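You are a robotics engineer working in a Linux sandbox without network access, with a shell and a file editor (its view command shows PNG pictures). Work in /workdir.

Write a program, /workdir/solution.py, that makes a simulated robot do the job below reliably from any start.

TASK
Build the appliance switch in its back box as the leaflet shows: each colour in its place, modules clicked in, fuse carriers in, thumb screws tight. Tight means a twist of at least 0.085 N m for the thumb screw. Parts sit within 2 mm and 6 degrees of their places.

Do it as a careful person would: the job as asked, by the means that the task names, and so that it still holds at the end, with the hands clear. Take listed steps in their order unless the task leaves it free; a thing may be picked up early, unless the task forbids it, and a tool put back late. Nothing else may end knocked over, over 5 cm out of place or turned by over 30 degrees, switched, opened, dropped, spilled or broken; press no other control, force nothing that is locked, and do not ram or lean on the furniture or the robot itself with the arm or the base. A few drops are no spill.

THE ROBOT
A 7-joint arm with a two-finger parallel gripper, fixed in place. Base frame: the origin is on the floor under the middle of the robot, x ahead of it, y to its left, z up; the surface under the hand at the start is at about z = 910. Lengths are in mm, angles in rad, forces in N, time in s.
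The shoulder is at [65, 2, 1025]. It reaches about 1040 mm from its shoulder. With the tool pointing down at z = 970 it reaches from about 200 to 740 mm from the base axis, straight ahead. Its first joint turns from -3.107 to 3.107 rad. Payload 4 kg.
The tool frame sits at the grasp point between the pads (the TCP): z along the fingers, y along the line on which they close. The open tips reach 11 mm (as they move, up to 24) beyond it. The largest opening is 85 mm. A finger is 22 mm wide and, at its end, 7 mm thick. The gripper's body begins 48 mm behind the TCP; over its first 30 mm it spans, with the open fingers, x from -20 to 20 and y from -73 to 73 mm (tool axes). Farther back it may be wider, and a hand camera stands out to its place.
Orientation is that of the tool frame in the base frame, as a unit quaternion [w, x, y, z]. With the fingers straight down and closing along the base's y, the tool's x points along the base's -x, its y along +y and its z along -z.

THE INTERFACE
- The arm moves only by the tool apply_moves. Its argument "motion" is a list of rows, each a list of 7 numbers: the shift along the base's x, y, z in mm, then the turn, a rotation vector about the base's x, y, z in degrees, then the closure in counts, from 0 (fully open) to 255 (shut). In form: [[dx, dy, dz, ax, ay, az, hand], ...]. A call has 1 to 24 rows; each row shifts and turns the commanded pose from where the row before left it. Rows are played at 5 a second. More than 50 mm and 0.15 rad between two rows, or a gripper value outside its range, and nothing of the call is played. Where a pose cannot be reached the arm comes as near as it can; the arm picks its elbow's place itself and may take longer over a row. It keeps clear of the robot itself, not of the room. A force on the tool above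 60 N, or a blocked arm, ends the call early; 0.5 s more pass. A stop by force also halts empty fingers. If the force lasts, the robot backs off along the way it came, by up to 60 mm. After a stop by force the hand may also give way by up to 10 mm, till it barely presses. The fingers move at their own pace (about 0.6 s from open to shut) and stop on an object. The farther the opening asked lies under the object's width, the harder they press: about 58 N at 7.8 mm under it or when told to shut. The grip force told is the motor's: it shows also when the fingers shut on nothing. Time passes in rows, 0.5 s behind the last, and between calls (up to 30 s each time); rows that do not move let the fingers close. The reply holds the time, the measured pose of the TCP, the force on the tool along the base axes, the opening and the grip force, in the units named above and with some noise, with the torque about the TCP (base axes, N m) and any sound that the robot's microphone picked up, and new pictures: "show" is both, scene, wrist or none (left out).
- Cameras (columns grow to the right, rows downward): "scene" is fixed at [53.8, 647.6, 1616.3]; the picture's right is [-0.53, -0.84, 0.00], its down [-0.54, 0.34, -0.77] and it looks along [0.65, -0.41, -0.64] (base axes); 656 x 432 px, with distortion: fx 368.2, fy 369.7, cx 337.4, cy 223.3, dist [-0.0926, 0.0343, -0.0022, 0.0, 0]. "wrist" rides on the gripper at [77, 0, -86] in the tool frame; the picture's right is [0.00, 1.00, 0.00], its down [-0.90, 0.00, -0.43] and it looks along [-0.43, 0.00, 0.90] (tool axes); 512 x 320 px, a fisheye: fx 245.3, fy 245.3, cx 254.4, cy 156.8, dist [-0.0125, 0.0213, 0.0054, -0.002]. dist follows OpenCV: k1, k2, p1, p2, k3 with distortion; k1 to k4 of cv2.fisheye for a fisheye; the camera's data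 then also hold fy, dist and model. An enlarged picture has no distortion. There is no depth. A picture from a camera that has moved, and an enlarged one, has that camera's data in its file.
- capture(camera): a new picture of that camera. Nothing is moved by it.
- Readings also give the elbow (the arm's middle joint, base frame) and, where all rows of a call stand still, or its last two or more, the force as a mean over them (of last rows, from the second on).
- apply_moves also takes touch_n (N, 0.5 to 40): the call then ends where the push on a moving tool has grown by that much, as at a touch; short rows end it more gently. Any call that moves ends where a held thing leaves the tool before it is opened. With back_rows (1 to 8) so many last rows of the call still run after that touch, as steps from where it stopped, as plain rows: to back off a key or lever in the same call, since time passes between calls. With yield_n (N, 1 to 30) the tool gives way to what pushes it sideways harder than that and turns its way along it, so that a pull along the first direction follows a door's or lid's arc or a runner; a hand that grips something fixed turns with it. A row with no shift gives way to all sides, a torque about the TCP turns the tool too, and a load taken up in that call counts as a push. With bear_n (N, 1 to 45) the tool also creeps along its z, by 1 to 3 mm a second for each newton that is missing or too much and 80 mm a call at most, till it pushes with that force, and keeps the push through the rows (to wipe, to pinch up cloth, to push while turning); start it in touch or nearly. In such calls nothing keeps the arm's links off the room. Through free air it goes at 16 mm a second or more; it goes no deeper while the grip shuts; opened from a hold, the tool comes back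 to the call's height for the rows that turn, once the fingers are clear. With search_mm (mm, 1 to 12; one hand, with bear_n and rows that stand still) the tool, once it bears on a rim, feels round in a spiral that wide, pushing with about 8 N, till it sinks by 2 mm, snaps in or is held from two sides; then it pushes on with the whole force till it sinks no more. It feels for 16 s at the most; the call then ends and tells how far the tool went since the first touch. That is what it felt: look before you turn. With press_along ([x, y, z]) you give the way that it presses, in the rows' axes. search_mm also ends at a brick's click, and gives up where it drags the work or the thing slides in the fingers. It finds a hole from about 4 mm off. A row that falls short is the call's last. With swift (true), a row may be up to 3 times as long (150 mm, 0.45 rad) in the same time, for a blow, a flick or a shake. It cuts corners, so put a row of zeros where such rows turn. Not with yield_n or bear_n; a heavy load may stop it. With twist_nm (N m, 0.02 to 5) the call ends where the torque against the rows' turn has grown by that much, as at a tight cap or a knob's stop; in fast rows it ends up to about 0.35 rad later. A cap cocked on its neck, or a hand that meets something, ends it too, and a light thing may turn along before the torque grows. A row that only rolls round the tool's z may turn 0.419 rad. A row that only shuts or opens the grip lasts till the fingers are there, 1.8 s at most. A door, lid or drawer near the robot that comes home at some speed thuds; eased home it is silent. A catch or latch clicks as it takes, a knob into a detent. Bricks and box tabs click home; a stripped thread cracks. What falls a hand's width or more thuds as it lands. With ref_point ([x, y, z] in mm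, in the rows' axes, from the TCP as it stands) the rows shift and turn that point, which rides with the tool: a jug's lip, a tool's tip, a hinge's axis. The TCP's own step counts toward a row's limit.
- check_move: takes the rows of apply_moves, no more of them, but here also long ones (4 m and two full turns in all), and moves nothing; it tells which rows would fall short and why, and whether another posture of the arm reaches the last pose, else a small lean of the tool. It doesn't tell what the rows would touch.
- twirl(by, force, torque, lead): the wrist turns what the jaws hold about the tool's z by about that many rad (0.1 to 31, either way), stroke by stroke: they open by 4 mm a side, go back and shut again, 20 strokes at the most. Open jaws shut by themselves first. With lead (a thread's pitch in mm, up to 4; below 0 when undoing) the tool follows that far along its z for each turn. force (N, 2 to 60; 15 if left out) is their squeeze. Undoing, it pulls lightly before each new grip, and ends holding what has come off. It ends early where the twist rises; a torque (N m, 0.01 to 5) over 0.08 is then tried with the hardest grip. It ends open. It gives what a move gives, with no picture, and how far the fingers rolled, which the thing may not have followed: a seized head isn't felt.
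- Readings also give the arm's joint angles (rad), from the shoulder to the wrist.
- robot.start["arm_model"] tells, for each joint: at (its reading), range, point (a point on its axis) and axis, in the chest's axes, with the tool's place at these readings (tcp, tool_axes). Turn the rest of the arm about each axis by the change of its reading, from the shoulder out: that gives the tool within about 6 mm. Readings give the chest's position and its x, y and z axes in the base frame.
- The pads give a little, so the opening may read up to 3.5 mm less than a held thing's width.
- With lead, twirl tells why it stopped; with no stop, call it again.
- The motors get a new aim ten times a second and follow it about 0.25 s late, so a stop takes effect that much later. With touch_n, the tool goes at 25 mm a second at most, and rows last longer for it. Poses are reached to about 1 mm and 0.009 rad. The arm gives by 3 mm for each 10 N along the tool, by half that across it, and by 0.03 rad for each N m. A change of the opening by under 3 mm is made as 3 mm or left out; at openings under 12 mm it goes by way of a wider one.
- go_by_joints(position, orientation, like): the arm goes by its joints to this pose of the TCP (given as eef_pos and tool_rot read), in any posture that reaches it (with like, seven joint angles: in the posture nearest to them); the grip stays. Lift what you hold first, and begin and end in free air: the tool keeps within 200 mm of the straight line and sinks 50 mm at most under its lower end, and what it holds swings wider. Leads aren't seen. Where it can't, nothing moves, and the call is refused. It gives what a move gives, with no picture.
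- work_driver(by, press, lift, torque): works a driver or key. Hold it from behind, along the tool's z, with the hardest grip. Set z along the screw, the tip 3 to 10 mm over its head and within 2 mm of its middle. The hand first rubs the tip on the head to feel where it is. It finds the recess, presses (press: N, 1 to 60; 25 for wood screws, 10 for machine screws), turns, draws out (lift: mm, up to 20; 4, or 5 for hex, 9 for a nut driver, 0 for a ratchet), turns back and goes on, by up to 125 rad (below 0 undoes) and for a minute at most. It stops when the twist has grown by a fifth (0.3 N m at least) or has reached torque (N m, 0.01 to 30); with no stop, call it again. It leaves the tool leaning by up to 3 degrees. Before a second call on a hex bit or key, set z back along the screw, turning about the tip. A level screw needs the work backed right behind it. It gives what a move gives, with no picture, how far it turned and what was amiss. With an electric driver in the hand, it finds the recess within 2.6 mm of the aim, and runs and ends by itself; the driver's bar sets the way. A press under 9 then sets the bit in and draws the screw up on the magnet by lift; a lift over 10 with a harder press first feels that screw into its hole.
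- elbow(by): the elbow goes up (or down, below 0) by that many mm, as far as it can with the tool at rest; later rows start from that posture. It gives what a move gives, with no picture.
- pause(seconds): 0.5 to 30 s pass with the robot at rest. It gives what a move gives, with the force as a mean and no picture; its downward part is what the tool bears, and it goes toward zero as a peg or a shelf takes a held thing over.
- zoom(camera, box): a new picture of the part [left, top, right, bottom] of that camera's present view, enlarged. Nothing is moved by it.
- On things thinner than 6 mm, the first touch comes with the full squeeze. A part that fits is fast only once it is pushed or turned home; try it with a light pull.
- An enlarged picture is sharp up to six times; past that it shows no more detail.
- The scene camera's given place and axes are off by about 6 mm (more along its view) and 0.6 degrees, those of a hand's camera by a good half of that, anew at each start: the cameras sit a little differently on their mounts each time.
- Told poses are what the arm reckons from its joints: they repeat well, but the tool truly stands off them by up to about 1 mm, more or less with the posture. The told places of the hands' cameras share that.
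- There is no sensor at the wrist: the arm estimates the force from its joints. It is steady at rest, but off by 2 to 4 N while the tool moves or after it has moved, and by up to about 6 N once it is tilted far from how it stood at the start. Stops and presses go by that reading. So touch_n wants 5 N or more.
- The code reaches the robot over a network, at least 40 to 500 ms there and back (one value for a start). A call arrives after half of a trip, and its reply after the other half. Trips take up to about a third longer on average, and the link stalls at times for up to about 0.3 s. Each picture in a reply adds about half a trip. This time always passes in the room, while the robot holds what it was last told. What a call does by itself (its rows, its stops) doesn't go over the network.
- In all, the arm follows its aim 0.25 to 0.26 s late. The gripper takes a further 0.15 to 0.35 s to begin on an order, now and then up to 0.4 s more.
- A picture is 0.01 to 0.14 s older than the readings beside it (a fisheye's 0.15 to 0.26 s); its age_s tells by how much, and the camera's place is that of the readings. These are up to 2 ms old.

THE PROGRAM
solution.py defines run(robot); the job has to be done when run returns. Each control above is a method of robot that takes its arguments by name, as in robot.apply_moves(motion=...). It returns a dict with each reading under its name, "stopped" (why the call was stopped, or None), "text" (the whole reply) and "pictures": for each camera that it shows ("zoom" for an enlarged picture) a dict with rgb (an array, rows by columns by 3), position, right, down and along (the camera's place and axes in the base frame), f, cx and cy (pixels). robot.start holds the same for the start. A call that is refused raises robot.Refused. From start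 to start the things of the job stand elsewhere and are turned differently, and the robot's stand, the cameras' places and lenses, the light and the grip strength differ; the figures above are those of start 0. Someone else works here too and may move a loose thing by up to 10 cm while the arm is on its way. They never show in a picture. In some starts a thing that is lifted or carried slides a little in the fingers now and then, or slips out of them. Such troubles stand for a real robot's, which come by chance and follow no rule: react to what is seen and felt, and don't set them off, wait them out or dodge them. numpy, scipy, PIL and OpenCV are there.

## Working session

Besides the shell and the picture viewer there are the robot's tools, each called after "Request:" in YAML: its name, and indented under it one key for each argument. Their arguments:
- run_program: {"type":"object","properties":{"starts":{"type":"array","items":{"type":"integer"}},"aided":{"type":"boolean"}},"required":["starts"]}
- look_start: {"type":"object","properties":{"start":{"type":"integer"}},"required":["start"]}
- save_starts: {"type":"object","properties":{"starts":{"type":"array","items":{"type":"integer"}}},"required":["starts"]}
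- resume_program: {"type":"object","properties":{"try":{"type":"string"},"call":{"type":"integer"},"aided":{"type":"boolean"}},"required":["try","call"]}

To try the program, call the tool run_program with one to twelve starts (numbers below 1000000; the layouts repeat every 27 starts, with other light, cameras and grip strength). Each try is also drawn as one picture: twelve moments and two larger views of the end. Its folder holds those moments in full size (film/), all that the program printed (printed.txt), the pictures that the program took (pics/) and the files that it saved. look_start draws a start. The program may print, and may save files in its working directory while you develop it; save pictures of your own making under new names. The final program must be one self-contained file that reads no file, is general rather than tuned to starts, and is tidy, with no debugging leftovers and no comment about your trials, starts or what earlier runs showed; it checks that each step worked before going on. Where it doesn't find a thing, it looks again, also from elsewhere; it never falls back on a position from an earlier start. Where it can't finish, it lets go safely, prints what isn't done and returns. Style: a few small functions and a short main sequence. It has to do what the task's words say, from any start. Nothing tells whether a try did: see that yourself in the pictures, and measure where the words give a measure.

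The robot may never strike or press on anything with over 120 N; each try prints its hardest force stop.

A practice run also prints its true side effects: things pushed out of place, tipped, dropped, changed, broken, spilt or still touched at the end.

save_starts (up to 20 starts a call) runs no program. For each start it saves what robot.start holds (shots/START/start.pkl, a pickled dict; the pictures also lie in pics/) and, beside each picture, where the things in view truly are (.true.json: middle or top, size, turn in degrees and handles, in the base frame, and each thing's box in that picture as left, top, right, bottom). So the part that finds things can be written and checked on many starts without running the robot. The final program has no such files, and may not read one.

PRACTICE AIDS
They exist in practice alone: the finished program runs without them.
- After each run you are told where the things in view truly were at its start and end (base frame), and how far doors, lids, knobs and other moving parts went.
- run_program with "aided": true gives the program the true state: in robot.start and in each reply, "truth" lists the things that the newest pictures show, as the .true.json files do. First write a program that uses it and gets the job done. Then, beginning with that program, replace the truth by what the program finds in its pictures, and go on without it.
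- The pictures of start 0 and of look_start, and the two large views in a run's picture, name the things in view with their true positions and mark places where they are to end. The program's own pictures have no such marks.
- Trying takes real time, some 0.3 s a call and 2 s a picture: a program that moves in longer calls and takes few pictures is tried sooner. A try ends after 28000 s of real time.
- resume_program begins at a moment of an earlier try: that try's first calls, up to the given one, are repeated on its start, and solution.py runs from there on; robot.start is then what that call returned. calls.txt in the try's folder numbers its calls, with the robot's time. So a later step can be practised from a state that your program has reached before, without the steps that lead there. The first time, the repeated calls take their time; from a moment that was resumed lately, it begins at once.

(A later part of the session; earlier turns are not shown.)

```bash
cd /workdir; cat src/g_sight.py
```

```text
# ---------------------------------------------------------------- finding things

def label_match(view, T, word):
    """How well a rocker at this pose shows the word, read along its y."""
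    face = view.sample(view.rgb, carry(T, np.mgrid[-5:5:40j, -11:11:88j, 17.5:18].T[0].swapaxes(0, 1)))
    ink = norm(face - np.median(face, (0, 1)), axis=2)
    text = cv2.putText(np.zeros((60, 260), np.float32), word, (5, 45), cv2.FONT_HERSHEY_SIMPLEX, 1.5, 1, 6)
    crops = []
    for image in (ink, text):
        x, y, width, height = cv2.boundingRect(np.uint8(image >= image.max() / 2))
        crops.append(cv2.resize(image[y:y + height, x:x + width], (48, 10), interpolation=cv2.INTER_AREA).ravel())
    return np.corrcoef(crops)[0, 1]


def identify_module(view, part, covers):
    """Sets a module's kind by the colour of its rocker, and turns its pose so that the label reads right."""
    eye = carry(inv(part.T), view.eye)
    points = np.stack(np.meshgrid(np.linspace(-7, 7, 8), np.linspace(-11, 11, 8), (15, 16, 17)), -1).reshape(1, -1, 3)
    seen = (SWITCH.cast(eye, points[0] - eye)[0] == ANY) & view.sees(carry(part.T, points[0]), covers)
    if seen.sum() > 10:
        shares = view.sample(view.paints, carry(part.T, points))[0, seen].mean(0)
        paint = max(SWITCHES, key=lambda paint: shares[paint])
        coloured = shares[paint] > (0.08 if seen.sum() > 60 else 0.15)
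        part.kind = SWITCHES[paint] if coloured else FUSES if seen.sum() > 60 else part.kind
        part.share = round(float(shares[paint]), 2), int(seen.sum())  # dev
        if coloured and seen.all() and unit(eye)[2] > 0.7 and norm(eye) < 240:
            matches = [label_match(view, part.T @ turn(Z, angle), LABELS[paint]) for angle in (0, 180)]
            part.share += tuple(np.round(matches, 2).tolist())  # dev
            if matches[1] > max(matches[0] + 0.15, 0.4):
                part.T = part.T @ turn(Z, 180)


def identify_carrier(view, part, covers):
    """Turns a fuse carrier's pose so that its brass contacts are where they show. Tells whether they do."""
    side = np.sign(carry(inv(part.T), view.eye)[0])
    spots = np.array([[(6 * side, y, z) for y in (-9, -8, -7, 7, 8, 9) for z in (1.5, 2.5, 3.5)]])
    poses = [part.T @ shift(12 * Z) @ turn(X, angle) @ shift(-12 * Z) for angle in range(0, 360, 90)]
    points = np.vstack([carry(T, spots) for T in poses])
    red, green, blue = cv2.split(view.sample(view.rgb, points))
    brass = ((green - blue) / (red - blue + 0.01)).mean(1)
    brass = brass - np.roll(brass, 2)
    part.share = [round(float(b), 2) for b in brass[:2]], round(float(abs(unit(view.eye - part.middle) @ part.T[:3, 0])), 2)  # dev
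    facing = abs(unit(view.eye - part.middle) @ part.T[:3, 0]) > 0.35 and view.sees(points, covers).all()
    clear = facing and np.diff(np.sort(brass))[-1] > 0.07
    if clear:
        part.T = poses[brass.argmax()]
    return clear


def identify(view, part, covers):
    if part.kind.host is FRAME:
        identify_module(view, part, covers)
    if part.kind is CARRIERS:
        part.sure = part.sure or identify_carrier(view, part, covers)
    elif part.kind is not MODULES:
        part.sure = part.sure or part.kind.host is FRAME or norm(view.eye - part.middle) < 240


def rests_at(cell, kind, point):
    """The poses in which a part may lie under a point: on the work top, a screw on a frame, the plate on its stand."""
    stand, step = (cell.bench @ PLATE_STAND)[:3, 3], 6 if kind.shape.radius > 50 else 15
    point = np.r_[point[:2], stand[2] if kind is PLATES and norm((point - stand)[:2]) < 75 else cell.bench[2, 3]]
    framed = kind is SCREWS and any(p.kind is FRAMES and gap(p.cuboids, shift(point)[None]) < 12 for p in cell.loose)
    return [laid(kind.shape, pose(cell.bench[:3, :3]) @ turn(Z, angle - 90) @ rest, point)
            for rest, period in kind.rests + (ON_RAIL,) * framed for angle in range(0, period, step)]


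def locate(cell, view, part, covers, known=True):
    """Moves a part to where the picture shows it, trying all its rests if need be. Tells whether it is there."""
    shape, T, support, match = part.kind.shape, part.T, 0, 0
    sigma = 1.5, 1.5, 0.3, 0.5, 0.5, 2 if shape.radius > 50 else 5
    if known:
        T, match = search(view, shape, [T], 6, covers)[0]
        T, support = likeliest(refine([view], shape, start, sigma, covers) for start in (part.T, T))
    if support < 0.7:
        other, other_match = search(view, shape, rests_at(cell, part.kind, part.middle), 0.8 * shape.radius, covers)[0]
        if other_match > max(match, 0.25):
            other, other_support = refine([view], shape, other, sigma, covers)
            if other_support > support + 0.05:
                T, support, match, part.sure = other, other_support, other_match, False
    part.match, part.support = match, support  # dev
    least = 0.35 if part.kind is not SCREWS else 0.42 if known else 0.48
    if support < (0.55 if match < 0.25 or shape.radius > 50 and not known else least):
        return known and not part.faults and match > 0.05 and support > 0.35  # it may just be faint in this picture
    part.T = T
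    identify(view, part, covers)
    return True


SIGNS = ((PLATES, (LIGHT,), 60, 0.45), (CARRIERS, (ORANGE,), 5, 0.45), (MODULES, (DARK, LIGHT, *SWITCHES), 12, 0.8),
         (FRAMES, (DARK,), 18, 0.3), (SCREWS, (METAL,), 5, 0.45))


def in_sight(view, part, covers):
    return view.sees(carry(part.T, part.kind.shape.corners), covers).mean() > 0.8


def covers_for(cell, part):
    """What may hide a part. A screw shows on a grid frame and through its windows, and hides little itself."""
    clear = [other for other in cell.loose if other.kind is (FRAMES if part.kind is SCREWS else SCREWS)]
    covers = cell.things(part, *clear)
    if part.kind is PLATES:  # it lies above all the fixtures
        covers = np.delete(covers, np.s_[1:1 + len(FIXTURES)], 0)
    return grown(covers, -0.3)


def discover(cell, view, kind, paints, size, least):
    """Adds the parts of a kind that show in the picture, where its paints are not those of a known thing."""
    shape, level = kind.shape, cell.bench[2, 3]
    grid = view.ground(view.onto(view.eye + view.T[:3, 2], level), 130, 2)[0]
    free = view.sees(grid) & (abs(carry(inv(cell.bench @ FIELD), grid)[..., :2]) < 1).all(-1)
    signs, untried = view.paints[..., paints].max(2), np.ones(free.shape)
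    for _ in range(12):
        part = Part(kind, SAME)
        covers = covers_for(cell, part)
        heat = view.sample(signs * (1 - view.mask(grown(covers, 3))), grid)[..., 0] * free
        heat = (blur(heat, size / 3) - (kind is SCREWS) * blur(view.sample(signs, grid)[..., 0], 8) / 2) * untried
        if heat.max() < least:
            break
        seed = grid[np.unravel_index(heat.argmax(), heat.shape)]
        untried *= norm(grid - seed, axis=2) > shape.radius
        part.T = shift(view.onto(seed, level + 8) - shape.middle)
        with suppress(Trouble):
            if locate(cell, view, part, covers, False) and in_sight(view, part, NOTHING):
                cell.parts.append(part)
                log('  new', show(cell, part))  # dev


def alike(kind, other):
    return kind is other or kind.host is other.host is FRAME


def needed(kind):
    return sum(alike(kind, other) for other, _ in STEPS)


def observe(cell, view, target=None):
    """Brings what is known of the loose parts up to date with the picture."""
    for kind, *sign in SIGNS:
        for part in cell.loose:
            if kind is SCREWS and part.kind is FRAMES:
                view.fade(part.cuboids)
        for part in [part for part in cell.loose if alike(part.kind, kind)]:
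            covers = covers_for(cell, part)
            if part is target or not part.fallen and in_sight(view, part, covers):
                with suppress(Trouble):
                    if not locate(cell, view, part, covers):
                        cell.parts.remove(part)
                    log('  seen' if part in cell.parts else '  gone', show(cell, part))  # dev
        if sum(part.seated and alike(part.kind, kind) for part in cell.parts) < needed(kind):
            discover(cell, view, kind, *sign)
    for part in cell.loose:  # a screw cannot be inside another thing
        if part.kind is SCREWS and gap(part.cuboids, covers_for(cell, part)[1:]) < -5:
            cell.parts.remove(part)
            log('  inside', show(cell, part))  # dev


def missing(cell):
    """The signs of the shapes of which fewer usable parts are known than the job needs."""
    usable = [part.kind for part in cell.parts if part.seated or part.faults < 3]
    return [sign for sign in SIGNS if sum(alike(kind, sign[0]) for kind in usable) < needed(sign[0])]


def check_doubts(cell):
    """Looks closely, from several sides, at the parts that are not yet sure."""
    for lean in ((30, 0, 0), (15, 30, 0), (15, -30, 0), (60, 0, 0)):
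        for part in cell.loose:
            if part in cell.parts and not part.sure and not part.fallen:
                with suppress(Trouble):
                    observe(cell, cell.look(part.middle, 190, part.kind.shape.radius + 40, lean), part)


def survey(cell, spin=0, thorough=False):
    """Looks over the work top, nearest places first, until no part is missing. Gives the views by their places."""
    places = ([(x, -70, 10) for x in range(-380, 300, 135)] + [(x, 160, 10) for x in range(-330, 320, 160)]
              + [(270, 290, 10)])
    place, views, cell.arm.asked = carry(inv(cell.bench), cell.arm.T[:3, 3]), {}, 85
    while places and (thorough or missing(cell)):
        place = places.pop(norm(np.subtract(places, place), axis=1).argmin())
        with suppress(Trouble):
            views[place] = cell.look(carry(cell.bench, place), 330, 190, (45, 0, spin))
            observe(cell, copy(views[place]))
        if not thorough and not missing(cell):
            check_doubts(cell)
    check_doubts(cell)
    return views


def overview(cell):
    """The view of the whole box, always from the same place."""
    cell.arm.asked = 85
    return cell.look(carry(cell.bench, 50 * Z), 270, 140, (0, 0, 0))


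# ---------------------------------------------------------------- finding what has fallen onto other things

def strongest(cell, view, sign, news):
    """How strongly the paints of a kind show in the new pixels of a picture, and the point where they do."""
    heat = blur(news * paint_maps(view.rgb)[..., sign[1]].max(2), min(sign[2], 12) / 1.5 * view.f / 300)
    pixel = np.unravel_index(heat.argmax(), heat.shape)[::-1]
    points = view.eye + np.arange(100, 700)[:, None] * unit(view.T[:3, :3] @ np.r_[pixel - view.centre, view.f])
    return heat.max(), points[hidden(cell.obstacles(), view.eye, points).argmax()]


def unrest(shape, T, obstacles):
    """How far a pose is from resting on something: it may float, or stick in it."""
    return max(0, abs(gap(T @ shape.cuboids, obstacles, 10) + 0.75) - 2.25)


def lying_poses(cell, view, kind, seed):
    """Poses at any tilt that the picture suggests over the seed, at depths where they rest, and the seats nearby."""
    shape, random, obstacles = kind.shape, cell.random, cell.obstacles()
    for lift, angle in product((6, 22, 38), range(0, 360, 45)):
        poses = [shift(seed + lift * unit(view.eye - seed))
                 @ turn(random.normal(size=3), max(0, random.uniform(-400, 1200)) / min(shape.radius, 36))
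                 @ turn(Z, angle + random.uniform(0, 45)) @ rest @ shift(-shape.middle)
                 for rest, _ in kind.rests * (120 // len(kind.rests))]
        T = search(view, shape, poses, shape.radius, NOTHING)[0][0]
        poses = [shift(depth * unit(carry(T, shape.middle) - view.eye)) @ T for depth in range(-20, 21, 4)]
        yield from (T for T in poses if unrest(shape, T, obstacles) < shape.radius / 30)
    seats = [raised(cell.bench @ seat, z) for other, seat in STEPS if alike(other, kind) for z in (0, 8)]
    yield from (T for T in seats
                if norm(T[:3, 3] - seed) < shape.radius + 25 and gap(T @ shape.cuboids, obstacles) > -4)


def shaken(cell, kind, T):
    """A pose some way off from this one. One window of a slab is like the next."""
    middle, slip = kind.shape.middle, 28 * cell.random.integers(-1, 2) * (kind in (FRAMES, PLATES))
    stray = cell.random.normal(size=6) * np.repeat([6, 600 / kind.shape.radius], 3) * cell.random.uniform(0, 1)
    return T @ shift(middle + slip * X) @ twist(stray) @ shift(-middle)


def fit_freely(cell, views, shape, poses, size):
    """The poses fitted to the views with all their freedom, the likeliest first."""
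    covers, obstacles, fits = grown(cell.things(), -1), cell.obstacles(), []
    for T in poses:
        with suppress(Trouble):
            T, support = refine(views, shape, T, [size] * 3 + [150 / shape.radius] * 3, covers)
            fits.append((T, support - 0.04 * unrest(shape, T, obstacles)))
    return sorted(fits, key=lambda fit: -fit[1])


def rummage(cell, view, sign, news):
    """Looks for a part that lies anyhow, on or against other things, where a picture shows something new."""
    kind, shape, (heat, seed) = sign[0], sign[0].shape, strongest(cell, view, sign, news)
    log('rummage', kind.name, heat, carry(inv(cell.bench), seed))  # dev
    if heat < 0.25:
        return
    views = [view] + [cell.look(seed + 20 * Z, 210, shape.radius + 45, (15, side, 0)) for side in (30, -30)]
    view = copy(view)
    view.paints = view.paints * np.float32(0.4 + 0.6 * news[..., None])
    fits = fit_freely(cell, views, shape, lying_poses(cell, view, kind, seed), 2)
    log('rummaged first', len(fits), [round(float(fit[1]), 2) for fit in fits[:3]])  # dev
    for _ in range(2):
        fits += fit_freely(cell, views, shape, [shaken(cell, kind, T) for T, _ in fits[:4] * 4], 3)
        fits.sort(key=lambda fit: -fit[1])
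        log('rummaged next', [round(float(fit[1]), 2) for fit in fits[:1]])  # dev
    T, support = best(fit_freely(cell, views, shape, [T for T, _ in fits[:4]], 1.2))
    log('rummaged', [round(float(fit[1]), 2) for fit in fits[:3]], support)  # dev
    if support > (0.55 if kind is SCREWS else 0.48):
        cell.parts.append(Part(kind, T, fallen=True))
        for side_view in views[1:]:
            identify(side_view, cell.parts[-1], covers_for(cell, cell.parts[-1]))
        log('  fallen', show(cell, cell.parts[-1]))  # dev


def square(cell, middle, half):
    return carry(cell.bench, np.add(middle, [(x, y, 0) for x in (-half, half) for y in (-half, half)]))


def search_box(cell):
    """Looks for missing parts where the box and its board look different than after the last step."""
    board = cell.bench @ FIXTURES[:1] @ shift(Z) @ np.diag([1.05, 1.05, 2, 1])
    for sign in SIGNS * 2:
        if sign in missing(cell):
            view = overview(cell)
            known = view.mask(grown(np.vstack([NOTHING, *(part.cuboids for part in cell.loose)]), 3))
            changes = view.changes(cell.before, square(cell, 55 * Z, 90))
            rummage(cell, view, sign, changes * view.mask(board) * (1 - known))


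def search_clutter(cell, views, sign):
    """Looks for a missing part among the other things, first where a survey looks different than the first one."""
    known, options = grown(np.vstack([part.cuboids for part in cell.parts]), 2), []
    for place, view in views.items():
        changes = view.changes(cell.at_first[place], square(cell, place, 100)) if place in cell.at_first else 0
        news = 0.7 * changes + 0.3 * (1 - view.mask(cell.bench @ np.vstack([[cell.leaflet], FIXTURES[3:]])))
        options.append((view, news * view.mask([cell.bench @ FIELD]) * (1 - view.mask(known))))
    for _ in range(3):
        if sign in missing(cell):
            view, news = max(options, key=lambda option: strongest(cell, option[0], sign, option[1])[0])
            tried = shift(strongest(cell, view, sign, news)[1])[None] @ np.diag([20, 20, 20, 1])
            rummage(cell, view, sign, news)
            options = [(view, news * (1 - view.mask(tried))) for view, news in options]


# ---------------------------------------------------------------- finding the bench

def calibrate(cell):
    """Finds how the camera sits on the hand and where the box stands, from views all round it."""
    views, fits, corners = [], [], np.array([[x, y, 45] for x in (-65, 65) for y in (-65, 65)])
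    for lean in ((30, 0, 0), (0, 0, 120), (0, 0, 0), (0, 0, -120), (45, 0, -60)):
        views.append(cell.look(carry(cell.bench, 45 * Z), 210, 110, lean))
        starts = [(fits[0][0] if fits else cell.bench) @ shift(x, y, 0) for x, y in product((-9, 0, 9), repeat=2)]
        fits.append(best(refine(views[-1:], BOX, T, (4, 4, 4, 0.3, 0.3, 1.2)) for T in starts))
    sigma = np.array([3, 3, 6, 0.4, 0.4, 0.4, 20, 20, 1, 0.01, 0.01, 5])

    def apparent(view, x):
        return view.T @ inv(twist(x[:6])) @ inv(view.T) @ cell.bench @ twist(x[6:])

    def misses(x):
        pixels = [view.project(carry(apparent(view, x), corners)) - view.project(carry(T, corners))
                  for view, (T, _) in zip(views, fits)]
        return np.r_[x / sigma, 2 * np.ravel(pixels)]

    for _ in range(2):
        x = least_squares(misses, 0 * sigma, loss="soft_l1").x
        log('mount', x, abs(misses(x)[12:]).reshape(len(views), -1).max(1) / 2, np.array([f[1] for f in fits]))  # dev
        fits = [refine([view], BOX, apparent(view, x), (1, 1, 1, 0.2, 0.2, 0.3)) for view in views]
    if np.median([support for _, support in fits]) < 0.5:
        raise Trouble("that is not the back box")
    cell.arm.camera, cell.bench = cell.arm.camera @ twist(x[:6]), cell.bench @ twist(x[6:])


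def place_leaflet(cell):
    """Narrows the room that is kept free for the leaflet to where it stands."""
    poses = [cell.bench @ shift(x, 238, 0) @ turn(Z, angle) @ LEAFLET_LEAN
             for x in range(-260, 141, 50) for angle in range(-9, 10, 3)]
    for x in (0, -120, 100):
        with suppress(Trouble):
            view = cell.look(carry(cell.bench, (x, 230, 20)), 420, 1000, (45, 0, 0))
            T = search(view, LEAFLET_FOOT, poses, 30, NOTHING, 4)[0][0]
            T, support = refine([view], LEAFLET, T, (4, 4, 0.2, 0.5, 0.5, 1.5))
            log('leaflet', untwist(inv(cell.bench) @ T @ inv(LEAFLET_LEAN)), support)  # dev
            if support > 0.6:
                cell.leaflet = inv(cell.bench) @ T @ cuboid((-222, 222), (-6, 40), (0, 312))
                return


def find_bench(cell):
    """Looks ahead and to the sides until it finds the box and the face plate on its stand."""
    arm = cell.arm
    arm.unwind()
    for pan in (0, -40, 40, -20, 20, -65, 65):
        with suppress(Trouble):
            ahead = SHOULDER * (1, 1, 0) + carry(turn(Z, pan), 430 * X) + TOP_HEIGHT * Z
            arm.move(glide(arm.aim, home(ahead)) + [home(ahead)] * 2)
            arm.straighten()
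            view = arm.view(carry(arm.T @ arm.camera, 400 * Z), 1000)
            poses = [laid(BENCH, turn(Z, pan + angle), ahead) for angle in range(-135, -44, 3)]
            cell.bench = search(view, BENCH, poses, 330, NOTHING, 3)[0][0]
            support = refine([view], BOX, cell.bench, (6, 6, 3, 0.3, 0.3, 1.5))[1]
            log('lookout', pan, untwist(cell.bench), support)  # dev
            if support > 0.4:
                cell.parts = [Part(BOXES, cell.bench, True)]
                calibrate(cell)
                cell.parts = [Part(BOXES, cell.bench, True), Part(PLATES, cell.bench @ PLATE_STAND, sure=True)]
                return
    raise Trouble("the back box was not found")
```

```bash
cd /workdir; cat src/f_room.py; cat src/z_dev.py; cat dev.py
```

```text
# ---------------------------------------------------------------- the room

TOP_HEIGHT = 910
TOP = cuboid((-2000, 2000), (-2000, 2000), (-200, -2))
FIELD = cuboid((-560, 397), (-148, 360), (0, 1))  # the part of the work top where things are looked for
ROOM = np.array([cuboid((-2000, 2000), (445, 900), (0, 900)), cuboid((-2000, 310), (128, 900), (498, 900)),
                 cuboid((-2000, 310), (95, 900), (525, 900))])
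FIXTURES = np.array([cuboid((-96, 96), (-90, 90), (0, 18)), cuboid((232, 339), (-102, 31), (0, 22)),
                     cuboid((233, 317), (75, 106), (0, 22)), cuboid((-700, -428), (-3, 246), (0, 84)),
                     cuboid((-472, -438), (-112, -78), (0, 15)), cuboid((-700, -490), (-118, -65), (0, 100))])
LEAFLET_LEAN = turn(X, -29.5)
HOVER = 60  # how far back from a grasp the hand looks at it


def ways(start, goal, bench):
    """Ways between two tool poses, as rows: straight, over the things, along the front, and roundabout."""
    def over(T, height, forward=0):
        return shift(max(0, bench[2, 3] + height - T[2, 3]) * Z - forward * bench[:3, 1]) @ T

    ends, random = (start, goal), np.random.default_rng(0)
    detours = [(height, []) for height in (0, 70, 85, 100, 115, 130, 145, 160)]
    detours += [(low, [over(T, high, max(0, (inv(bench) @ T)[1, 3] - 20)) for T in ends])
                for high, low in product((110, 140, 180), (110, 70, 0))]
    detours += [(random.uniform(60, 130), [shift(bench[:3, 0] * random.uniform(-80, 80)) @ over(
        T, random.uniform(100, 200), random.uniform(0, 150)) for T in ends]) for _ in range(25)]
    detours += [(height, [home(T[:3, 3]) for T in ends]) for height in (0, 110)]
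    for height, vias in detours:
        corners = [start, over(start, height), *vias, over(goal, height), goal]
        legs = [glide(a, b) for a, b in zip(corners, corners[1:]) if max(apart(a, b)) > 0.01] or [[goal]]
        yield [T for leg in legs for T in leg + leg[-1:]]


class Cell:
    """The arm and what is known of the things around it. A held part's pose is kept in the tool frame."""

    def __init__(self, robot):
        self.arm, self.parts, self.held, self.grasp, self.bench = Arm(robot), [], None, None, SAME
        self.random, self.failed_grips = np.random.default_rng(0), 0
        self.at_first, self.before = {}, None  # the first survey, and the overview after the last step that was done
        self.leaflet = shift(0, 205, 0) @ LEAFLET_LEAN @ cuboid((-400, 400), (0, 60), (0, 320))
        globals()['CELL'] = self  # dev

    @property
    def loose(self):
        return [part for part in self.parts if not part.seated]

    def things(self, *without):
        """The cuboids of all that stands on the work top."""
        return np.vstack([[self.bench @ self.leaflet], self.bench @ FIXTURES,
                          *(part.cuboids for part in self.parts if part not in without)])

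    def obstacles(self, *without):
        return np.vstack([[self.bench @ TOP], self.bench @ ROOM, self.things(*without)])

    def load(self):
        """The cuboids of the fingers and of what they hold, in the tool frame."""
        openings = sorted((round(self.arm.opening), round(self.arm.asked)))
        return np.vstack([fingers(*openings), self.held.cuboids if self.held else NOTHING])

    def route(self, goal):
        """Rows from the tool to the goal: the simplest way with ample room, else the roomiest; or None."""
        def room(T):  # a part is carried low, so that it would not fall far
            return min(gap(body(T, NOTHING), obstacles), gap(T @ load, obstacles) * (1.6 if self.held else 1))

        start, load, obstacles = self.arm.aim, self.load(), self.obstacles()
        ends, best = [(T, room(T)) for T in (start, goal)], (0.7, None)
        slack = min(0, *leeway(np.array([start, goal]))) - 0.04
        for rows in ways(start, goal, self.bench):
            if leeway(np.array(rows)).min() < slack:
                continue
            lack = 0
            for T in rows + [between(a, b, 0.5) for a, b in zip([start] + rows, rows)]:
                need = min(25, *(there + 0.2 * norm((T - end)[:3, 3]) for end, there in ends))
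                lack = max(lack, (need - 1 - room(T)) / max(need, 2))
                if lack >= best[0]:
                    break
            else:
                best = lack, rows + [goal]
                if lack < 0.3:
                    break
        return best[1]

    def travel(self, goal):
        rows = self.route(goal)
        if not rows:
            raise Trouble("there is no free way")
        self.arm.move(rows)
        if max(apart(self.arm.T, goal)) > 8:
            raise Trouble("the arm fell short")

    def rise(self):
        """Lifts the tool clear of the things on the work top, as far as the cabinet above allows."""
        rows = line(self.arm.aim, raised(self.arm.aim, max(0, self.bench[2, 3] + 140 - self.arm.aim[2, 3])), 15)
        self.arm.play([T for T in rows if gap(body(T, NOTHING), self.bench @ ROOM) > 8] or [self.arm.aim])

    def look(self, point, distance, radius, lean=(30, 0, 0)):
        """A view of the point. The tool leans outward, leans sideways and is spun about as given."""
        load, obstacles, options = self.load(), self.obstacles(), []
        radial = turn(Z, heading(point - SHOULDER))
        for *angles, share in product(range(0, 61, 15), range(-30, 31, 15), range(-120, 121, 30), (1, 0.8)):
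            R = radial @ turn(Y, -angles[0]) @ turn(X, 180 + angles[1]) @ turn(Z, angles[2]) @ self.arm.camera
            T = pose(R[:3, :3], point - distance * share * R[:3, 2]) @ inv(self.arm.camera)
            options.append((norm(np.subtract(angles, lean) / (15, 15, 30)) + 8 * (1 - share), T))
        for _, T in sorted(options, key=lambda option: option[0]):
            rows = leeway(T) > 0.1 and gap(body(T, load), obstacles) > 20 and self.route(T)
            if rows:
                self.arm.move(rows)
                return self.arm.view(point, radius)
        raise Trouble("there is no place to look from")
import pickle, time
np.set_printoptions(precision=2, suppress=True, linewidth=220)
LOG = open('log.txt', 'w')
class Spy:
    n = 0; t = 0; truth = []
    def __init__(self, robot):
        self.robot, self.start, self.Refused = robot, robot.start, robot.Refused
        self.file = open('calls.pkl', 'wb'); self.keep('start', {}, robot.start)
    def keep(self, name, kw, r):
        Spy.t = r.get('t', Spy.t); Spy.truth = r.get('truth') or Spy.truth
        r = dict(r); r['pictures'] = {k: {a: b for a, b in p.items() if a != 'rgb'} for k, p in r.get('pictures', {}).items()}
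        pickle.dump((Spy.n, name, kw, r), self.file); self.file.flush()
    def __getattr__(self, name):
        def call(**kw):
            Spy.n += 1; Spy.last = name, {k: v for k, v in kw.items() if k not in ('motion', 'position', 'orientation', 'like')}, len(kw.get('motion', ''))
            dump()
            r = getattr(self.robot, name)(**kw); self.keep(name, kw, r); return r
        return call
def log(*a): print(f'[{Spy.n} {Spy.t:.0f}s]', *(round(float(x), 2) if isinstance(x, (float, np.floating)) else x for x in a), file=LOG, flush=True)
def note(a):
    r = a.reply; known = ('t:','eef_pos','tool_rot','wrist_force','moment','opening','grip_force','joint','elbow','chest','mean force','stopped in','truth')
    log('   .', getattr(Spy, 'last', ''), r['eef_pos'], 'F', r['wrist_force'], 'op', r['opening'], 'q3', r['joint angles'][2], ' | '.join(l for l in r['text'].split('\n') if not l.startswith(known))[:200] if Spy.n else '')
_run = run
def run(robot):
    _run(Spy(robot)); log('end, cpu', time.process_time())
def show(cell, p):
    s = f"{p.kind.name} {carry(inv(cell.bench), p.middle).round(1)} up {p.T[2,:3].round(1)} m {getattr(p,'match',0):.2f} s {getattr(p,'support',0):.2f} {getattr(p,'share','')}"
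    T = [t for t in Spy.truth if p.kind.name.split()[-1] in t['name']]
    if T:
        t = min(T, key=lambda t: norm(t['centre'] - p.middle)); s += f" | {t['name'][:6]} err {(p.middle - t['centre']).round(1)}"
    return s
STATES = open('states.pkl', 'wb')
def dump():
    c = globals().get('CELL'); f = lambda p: (p.kind.name, p.T, p.seated, p.sure)
    if c and Spy.last[0] == 'zoom':
        pickle.dump((Spy.n, dict(parts=[f(p) for p in c.parts], held=c.held and f(c.held), grasp=c.grasp and (c.grasp.T, c.grasp.width, c.grasp.cost), bench=c.bench, leaflet=c.leaflet,
                    camera=c.arm.camera, gains=c.arm.gains, T=c.arm.T, opening=c.arm.opening, asked=c.arm.asked, lens={k: (v if k != 'rgb' else v[..., :1] * 0) for k, v in c.arm.lens.items()} if Spy.n < 12 else None)), STATES); STATES.flush()
import pickle,sys,json,glob,time,os
sys.path.insert(0,'/workdir')
def _load():
    for f in sorted(glob.glob('/workdir/src/[a-y]_*.py')):
        exec(compile(open(f).read(),f,'exec'),globals())
_load()
from sheet import sheet
np.set_printoptions(precision=2,suppress=True,linewidth=200)
def start(s): return pickle.load(open(f'/workdir/shots/{s}/start.pkl','rb'))
def truth(s):
    out=[]
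    for f in sorted(glob.glob(f'/workdir/shots/{s}/pics/*.true.json')):
        j=json.load(open(f))
        for t in (j if isinstance(j,list) else j['things']):
            if not any(t['name']==o['name'] and t['centre']==o['centre'] for o in out): out.append(t)
    return out
def true_bench(s):
    p=[t for t in truth(s) if t['name']=='face plate'][0]
    return shift(*p['centre'][:2],910)@turn(Z,p['yaw'])@shift(-285.5,35.5,0)
def tpose(t):
    n=t['name']; c=np.array(t['centre']); R=turn(Z,t['yaw'])
    if 'module' in n: sh=FUSE if 'fuse' in n else SWITCH; R=R@turn(Y,-t['tilt'])
    elif 'screw' in n: sh=SCREW; R=R@turn(X,t['tilt'])
    else: sh={'grid frame':FRAME,'fuse carrier':CARRIER,'face plate':PLATE}[n]
    return sh,shift(c)@R@shift(-sh.middle)
def loadpic(f):
    f=f[:-4] if f.endswith('.png') else f
    d=json.load(open(f+'.json')); d['rgb']=cv2.imread(f+'.png')[:,:,::-1].copy(); return d
def pinhole(p):
    p=dict(p); K=np.array([[p['f'],0,p['cx']],[0,p['fy'],p['cy']],[0,0,1]]); K2=K.copy(); K2[1,1]=p['f']
    if p['model']=='radial': p['rgb']=cv2.undistort(p['rgb'],K,np.array(p['dist'],float),None,K2)
    else:
        K2[0,0]=K2[1,1]=p['f']=200; p['rgb']=cv2.fisheye.undistortImage(p['rgb'],K,np.array(p['dist'],float),None,K2)
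    return p
def bgr(view): return np.clip(view.rgb*255,0,255).astype(np.uint8)[:,:,::-1].copy()
def draw(im,view,shape,T,col=(0,255,0)):
    s=im.shape[1]/view.size[0]
    for u in (view.project(carry(T,shape.outline(carry(inv(T),view.eye))[0]))+.5)*s-.5:
        if abs(u).max()<4000: cv2.circle(im,(int(u[0]*16),int(u[1]*16)),6,col,-1,cv2.LINE_AA,4)
    return im
def wire(im,view,cuboids,col=(0,255,255)):
    s=im.shape[1]/view.size[0]; C=np.array(list(product((-1,1),repeat=3)))
    for B in cuboids:
        P=carry(B,C)
        for i in range(8):
            for j in range(i):
                if abs(C[i]-C[j]).sum()==2:
                    Q=P[i]+(P[j]-P[i])*np.linspace(0,1,20)[:,None]; Q=Q[(Q-view.eye)@view.T[:3,2]>15]
                    if len(Q)>1: cv2.line(im,*[tuple((view.project(q)*s).clip(-3e4,3e4).astype(int).tolist()) for q in (Q[0],Q[-1])],col,1,cv2.LINE_AA)
    return im
def log(*a): pass
def note(a): pass
def calls(run):
    run=glob.glob(f'/workdir/runs/{run}')[0]; out=[]; f=open(run+'/calls.pkl','rb')
    while True:
        try: out.append(pickle.load(f))
        except Exception: break
    return out
class Fake:
    """Kinematic stand-in."""
    class Refused(Exception): pass
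    def __init__(s,k):
        s.start=start(k); s.T=pose(Rotation.from_quat(np.roll(s.start['tool_rot'],-1)).as_matrix(),s.start['eef_pos']); s.o=85; s.t=0; s.cam=inv(s.T)@camera_pose(s.start['pictures']['wrist'])
    def reply(s): return dict(stopped=None,text='',t=s.t,eef_pos=s.T[:3,3].copy(),tool_rot=np.roll(Rotation.from_matrix(s.T[:3,:3]).as_quat(),1),opening=s.o,wrist_force=[0,0,0],**{'joint angles':joints_for(s.T)})
    def apply_moves(s,motion,**k):
        for r in motion:
            assert norm(r[:3])<=50 and norm(r[3:6])<=8.59,r
            s.T=pose((turn(r[3:6])@s.T)[:3,:3],s.T[:3,3]+r[:3]); s.o=(255-r[6])/3; s.t+=.2
        s.t+=.7; return s.reply()
    def go_by_joints(s,position,orientation,like): s.T=pose(Rotation.from_quat(np.roll(orientation,-1)).as_matrix(),position); return s.reply()
    def zoom(s,camera,box):
        C=s.T@s.cam; return dict(pictures=dict(zoom=dict(rgb=np.zeros((64,64,3),np.uint8),position=C[:3,3],right=C[:3,0],down=C[:3,1],along=C[:3,2],f=50,cx=32,cy=32)))
def tool(r): return pose(Rotation.from_quat(np.roll(r['tool_rot'],-1)).as_matrix(),r['eef_pos'])
def views(run,mount=SAME,only=None):
    """[View with .n .truth .tool] of a run"""
    C=calls(run); fs=sorted(glob.glob(f'/workdir/runs/{run}/pics/*zoom.png'),key=lambda f:int(os.path.basename(f).split('_')[0])); out=[]; k=0
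    w=wood_colour(np.float32(loadpic(glob.glob(f'/workdir/runs/{run}/pics/000_wrist.png')[0])['rgb']/255)); gains=WOOD*w[1]/w
    cam=inv(tool(C[0][3]))@camera_pose(C[0][3]['pictures']['wrist'])@mount
    for n,name,kw,r in C:
        if 'eef_pos' in r: T,o=tool(r),round(r['opening'])
        if name=='zoom':
            if only is None or only(k,n):
                v=View(loadpic(fs[k]),T@cam,T@np.vstack([fingers(o-1,o+2),PALM[:2]]),gains); v.n,v.truth,v.tool,v.o=n,r.get('truth'),T,o; out.append(v)
            k+=1
    return out
def show(cell,p): return f"{p.kind.name} {carry(inv(cell.bench), p.middle).round(1)} m {getattr(p,'match',0):.2f} s {getattr(p,'support',0):.2f}"
KINDS={k.name:k for k in [k for k,_ in STEPS]+[MODULES,BOXES]}
_st={}
def states(run):
    if run not in _st:
        f=open(f'/workdir/runs/{run}/states.pkl','rb'); out={}
        while True:
            try: n,d=pickle.load(f); out[n]=d
            except Exception: break
        _st[run]=out
    return _st[run]
def restore(run,n):
    """(cell, view) as they stood at zoom call n (before the picture was used)"""
    S=states(run); d=S[n]; fs=sorted(glob.glob(f'/workdir/runs/{run}/pics/*zoom.png'),key=lambda f:int(os.path.basename(f).split('_')[0])); k=sorted(S).index(n)
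    c=Cell.__new__(Cell); a=c.arm=Arm.__new__(Arm); P=lambda t: Part(KINDS[t[0]],*t[1:])
    c.random=np.random.default_rng(int(os.environ.get("SEED",0))); c.parts=[P(t) for t in d['parts']]; c.held=d['held'] and P(d['held']); c.grasp=d['grasp'] and Grasp(*d['grasp']); c.bench,c.leaflet=d['bench'],d['leaflet']
    for key in ('camera','gains','T','opening','asked'): setattr(a,key,d[key])
    o=round(a.opening); v=View(loadpic(fs[k]),a.T@a.camera,a.T@np.vstack([fingers(o-1,o+2),PALM[:2]]),a.gains); a.view=lambda *x:v
    return c,v
def overlay(c,v,scale=1,text=''):
    im=cv2.resize(bgr(v),None,fx=scale,fy=scale)
    for p in c.parts+([Part(c.held.kind,c.arm.T@c.held.T)] if c.held else []):
        if (p.middle-v.eye)@v.T[:3,2]>40 and abs(v.project(p.middle)-256).max()<400:
            pts=carry(p.T,p.kind.shape.outline(carry(inv(p.T),v.eye))[0]); pts=pts[v.sees(pts,grown(c.things(p),-.3))]
            for u in (v.project(pts)+.5)*scale-.5: cv2.circle(im,(int(u[0]*16),int(u[1]*16)),8,(255,255,0) if p.seated else (0,255,0),-1,cv2.LINE_AA,4)
    cv2.putText(im,str(text),(3,16),0,.55,(0,255,255),1); return im
```

```bash
cd /workdir; grep -v "\]    \." runs/031_start155/log.txt | awk -F'[][ ]' '$2>=290' | grep -v "  seen \(fuse\|red\|yellow\|blue\|green\|face\)" | grep -v "plan thumb\|take thumb\|put down thumb\|seen thumb" | cut -c1-200 | head -150
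```

```text
[292 849s] plan grid frame [(0, 2, 1.2), (1, 2, 1.4)] 8
[302 883s] plan grid frame [(0, 2, 1.2), (1, 2, 1.4)] 8
[312 915s] plan grid frame [(0, 2, 1.2), (1, 2, 1.4)] 8
[322 946s] TROUBLE the grid frame does not stay as it is put 
[324 951s] plan grid frame [(0, 2, 1.2), (1, 2, 1.4)] 8
[334 984s] plan grid frame [(0, 2, 1.2), (1, 2, 1.4)] 8
[340 1009s] TROUBLE the move was stopped: stopped in row 5: the held thing left the tool; the commanded pose is now the measured one 
[343 1013s] rummage grid frame 0.04 [111.01  52.3   -2.7 ]
[345 1015s] rummage thumb screw 0.25 [111.65  47.06  -2.37]
[349 1021s] rummaged first 97 [0.27, 0.27, 0.26]
[349 1021s] rummaged next [0.27]
[349 1021s] rummaged next [0.27]
[349 1021s] rummaged [0.27, 0.27, 0.27] 0.27
[351 1048s] rummage grid frame 0.04 [111.34  53.15  -2.43]
[353 1050s] rummage thumb screw 0.25 [111.42  47.65  -2.54]
[357 1057s]   new thumb screw [  2.1 127.3   7.1] up [0. 1. 0.] m 0.39 s 0.63  | thumb  err [ 120.9 -139.7    0.3]
[379 1112s] rummage grid frame 0.47 [ 390.23 -100.14   -2.67]
[383 1122s] rummaged first 1 [0.14]
[383 1122s] rummaged next [0.14]
[383 1122s] rummaged next [0.14]
[383 1122s] rummaged [0.14, 0.14, 0.14] 0.14
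[383 1122s] rummage grid frame 0.44 [-189.09   36.89   -2.57]
[387 1160s] rummaged first 2 [0.1, -0.04]
[387 1160s] rummaged next [0.1]
[387 1160s] rummaged next [0.1]
[387 1160s] rummaged [0.1, 0.1, 0.1] 0.1
[387 1160s] rummage grid frame 0.4 [-278.41  -27.65   -2.72]
[391 1196s] rummaged first 37 [0.15, 0.14, 0.14]
[391 1196s] rummaged next [0.15]
[391 1196s] rummaged next [0.15]
[391 1196s] rummaged [0.15, 0.15, 0.15] 0.15
[415 1288s] plan grid frame [(0, 2, 1.2), (1, 2, 1.4)] 8
[425 1323s] plan grid frame [(0, 2, 1.2), (1, 2, 1.4)] 8
[435 1366s] plan grid frame [(0, 2, 1.2), (1, 2, 1.4)] 8
[445 1398s] plan grid frame [(0, 2, 1.2), (1, 2, 1.4)] 8
[455 1432s] plan grid frame [(0, 2, 1.2), (1, 2, 1.4)] 8
[465 1469s] plan grid frame [(0, 2, 1.2), (1, 2, 1.4)] 8
[475 1499s] plan grid frame [(0, 2, 1.2), (1, 2, 1.4)] 8
[485 1532s] plan grid frame [(0, 2, 1.2), (1, 2, 1.4)] 8
[495 1559s] plan grid frame [(0, 2, 1.2), (1, 2, 1.4)] 8
[505 1586s] TROUBLE the grid frame does not stay as it is put 
[508 1592s] rummage grid frame 0.04 [111.85  52.67  -2.73]
[510 1593s] rummage grid frame 0.04 [112.13  52.5   -2.62]
[536 1645s] rummage grid frame 0.51 [ 86.4  -44.26  17.19]
[540 1654s] rummaged first 15 [0.15, 0.15, 0.14]
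[540 1654s] rummaged next [0.15]
[540 1654s] rummaged next [0.16]
[540 1654s] rummaged [0.16, 0.15, 0.15] 0.16
[540 1654s] rummage grid frame 0.49 [62.61 87.66 17.79]
[544 1689s] rummaged first 0 []
[544 1689s] rummaged next []
[544 1689s] rummaged next []
[544 1689s] rummaged [] 0
[544 1689s] rummage grid frame 0.43 [ 69.1  221.48  -2.03]
[548 1718s] rummaged first 33 [0.55, 0.54, 0.39]
[548 1718s] rummaged next [0.55]
[548 1718s] rummaged next [0.55]
[548 1718s] rummaged [0.55, 0.55, 0.54] 0.54
[548 1718s]   fallen grid frame [111.4 176.8   3.5] up [-0.  0.  1.] m 0.00 s 0.00  | grid f err [-0.  -1.5 -0.3]
[548 1718s] plan grid frame [(0, 3, 1.2), (2, 3, 1.4)] 8
[558 1769s] plan grid frame [(0, 3, 1.2), (2, 3, 1.4)] 8
[568 1812s] plan grid frame [(0, 3, 1.2), (2, 3, 1.4)] 8
[578 1859s] plan grid frame [(0, 3, 1.2), (2, 3, 1.4)] 8
[588 1907s] plan grid frame [(0, 3, 1.2), (2, 3, 1.4)] 8
[598 1952s] plan grid frame [(0, 3, 1.2), (2, 3, 1.4)] 8
[608 1999s] plan grid frame [(0, 3, 1.2), (2, 3, 1.4)] 8
[618 2046s] plan grid frame [(0, 3, 1.2), (2, 3, 1.4)] 8
[628 2092s] plan grid frame [(0, 3, 1.2), (2, 3, 1.4)] 8
[638 2139s] TROUBLE the grid frame does not stay as it is put 
[639 2140s] plan grid frame [(0, 3, 1.2), (2, 3, 1.4)] 8
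[649 2188s] plan grid frame [(0, 3, 1.2), (2, 3, 1.4)] 8
[659 2235s] plan grid frame [(0, 3, 1.2), (2, 3, 1.4)] 8
[669 2280s] plan grid frame [(0, 3, 1.2), (2, 3, 1.4)] 8
[679 2328s] plan grid frame [(0, 3, 1.2), (2, 3, 1.4)] 8
[689 2375s] plan grid frame [(0, 3, 1.2), (2, 3, 1.4)] 8
[699 2423s] plan grid frame [(0, 3, 1.2), (2, 3, 1.4)] 8
[709 2469s] plan grid frame [(0, 3, 1.2), (2, 3, 1.4)] 8
[719 2517s] plan grid frame [(0, 3, 1.2), (2, 3, 1.4)] 8
[729 2553s] TROUBLE the grid frame does not stay as it is put 
[730 2554s] plan grid frame [(0, 3, 1.2), (2, 3, 1.4)] 8
[740 2592s] plan grid frame [(0, 3, 1.2), (2, 3, 1.4)] 8
[750 2634s] plan grid frame [(0, 3, 1.2), (2, 3, 1.4)] 8
[760 2675s] plan grid frame [(0, 3, 1.2), (2, 3, 1.4)] 8
[770 2717s] plan grid frame [(0, 3, 1.2), (2, 3, 1.4)] 8
[780 2760s] plan grid frame [(0, 3, 1.2), (2, 3, 1.4)] 8
[790 2795s] plan grid frame [(0, 3, 1.2), (2, 3, 1.4)] 8
[800 2832s] plan grid frame [(0, 3, 1.2), (2, 3, 1.4)] 8
[810 2870s] plan grid frame [(0, 3, 1.2), (2, 3, 1.4)] 8
[820 2910s] TROUBLE the grid frame does not stay as it is put 
[823 2915s] rummage grid frame 0.04 [111.4   52.62  -2.3 ]
[825 2916s] rummage grid frame 0.04 [111.57  52.76  -2.52]
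[849 2971s] rummage grid frame 0.49 [ 388.57 -100.41   -2.51]
[853 2981s] rummaged first 0 []
[853 2981s] rummaged next []
[853 2981s] rummaged next []
[853 2981s] rummaged [] 0
[853 2981s] rummage grid frame 0.44 [-69.78  86.23  17.86]
[857 3021s] rummaged first 23 [0.48, 0.41, 0.39]
[857 3021s] rummaged next [0.51]
[857 3021s] rummaged next [0.52]
[857 3021s] rummaged [0.52, 0.51, 0.51] 0.51
[857 3021s]   fallen grid frame [ 0.2 31.9 45.9] up [-0. -0.  1.] m 0.00 s 0.00  | grid f err [-0.2 -0.5  0.1]
[857 3021s] nudge grid frame [ 0.2 31.9 45.9] up [-0. -0.  1.] m 0.00 s 0.00  | grid f err [-0.2 -0.5  0.1] [22.89 87.04  0.  ] -101.26 True
[862 3060s] TROUBLE the grid frame lay where it could not be gripped 
[865 3064s] rummage grid frame 0.04 [112.17  52.6   -2.82]
[867 3066s] rummage grid frame 0.04 [111.71  52.02  -2.18]
[891 3120s] rummage grid frame 0.55 [ 390.31 -101.39   -2.7 ]
[895 3130s] rummaged first 4 [0.16, 0.16, 0.14]
[895 3130s] rummaged next [0.17]
[895 3130s] rummaged next [0.17]
[895 3130s] rummaged [0.17, 0.17, 0.17] 0.18
[895 3130s] rummage grid frame 0.38 [66.91 84.54 17.8 ]
[899 3164s] rummaged first 0 []
[899 3164s] rummaged next []
[899 3164s] rummaged next []
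[899 3164s] rummaged [] 0
[899 3164s] rummage grid frame 0.38 [366.11  65.57  -2.22]
[903 3194s] rummaged first 0 []
[903 3194s] rummaged next []
[903 3194s] rummaged next []
[903 3194s] rummaged [] 0
[927 3281s] plan grid frame [(0, 3, 1.2), (2, 3, 1.4)] 8
[937 3323s] plan grid frame [(0, 3, 1.2), (2, 3, 1.4)] 8
[947 3360s] plan grid frame [(0, 3, 1.2), (2, 3, 1.4)] 8
[957 3400s] plan grid frame [(0, 3, 1.2), (2, 3, 1.4)] 8
[967 3444s] plan grid frame [(0, 3, 1.2), (2, 3, 1.4)] 8
[977 3484s] plan grid frame [(0, 3, 1.2), (2, 3, 1.4)] 8
[987 3528s] plan grid frame [(0, 3, 1.2), (2, 3, 1.4)] 8
[997 3571s] plan grid frame [(0, 3, 1.2), (2, 3, 1.4)] 8
[1007 3619s] plan grid frame [(0, 3, 1.2), (2, 3, 1.4)] 8
[1017 3662s] TROUBLE the grid frame does not stay as it is put 
[1021 3671s] rummage grid frame 0.04 [111.42  53.22  -2.47]
[1023 3672s] rummage grid frame 0.04 [111.49  53.29  -2.47]
[1047 3726s] rummage grid frame 0.4 [ 389.53 -101.2    -2.68]
[1051 3735s] rummaged first 0 []
[1051 3735s] rummaged next []
[1051 3735s] rummaged next []
[1051 3735s] rummaged [] 0
[1051 3735s] rummage grid frame 0.39 [ -79.05 -108.79   -2.63]
[1055 3767s] rummaged first 0 []
[1055 3767s] rummaged next []
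[1055 3767s] rummaged next []
[1055 3767s] rummaged [] 0
[1055 3767s] rummage grid frame 0.37 [ 86.93 -46.26  17.7 ]
[1059 3795s] rummaged first 11 [0.14, 0.13, 0.13]
[1059 3795s] rummaged next [0.16]
[1059 3795s] rummaged next [0.16]
[1059 3795s] rummaged [0.16, 0.14, 0.13] 0.16
[1083 3878s] plan grid frame [(0, 3, 1.2), (2, 3, 1.4)] 8
[1093 3922s] plan grid frame [(0, 3, 1.2), (2, 3, 1.4)] 8
```

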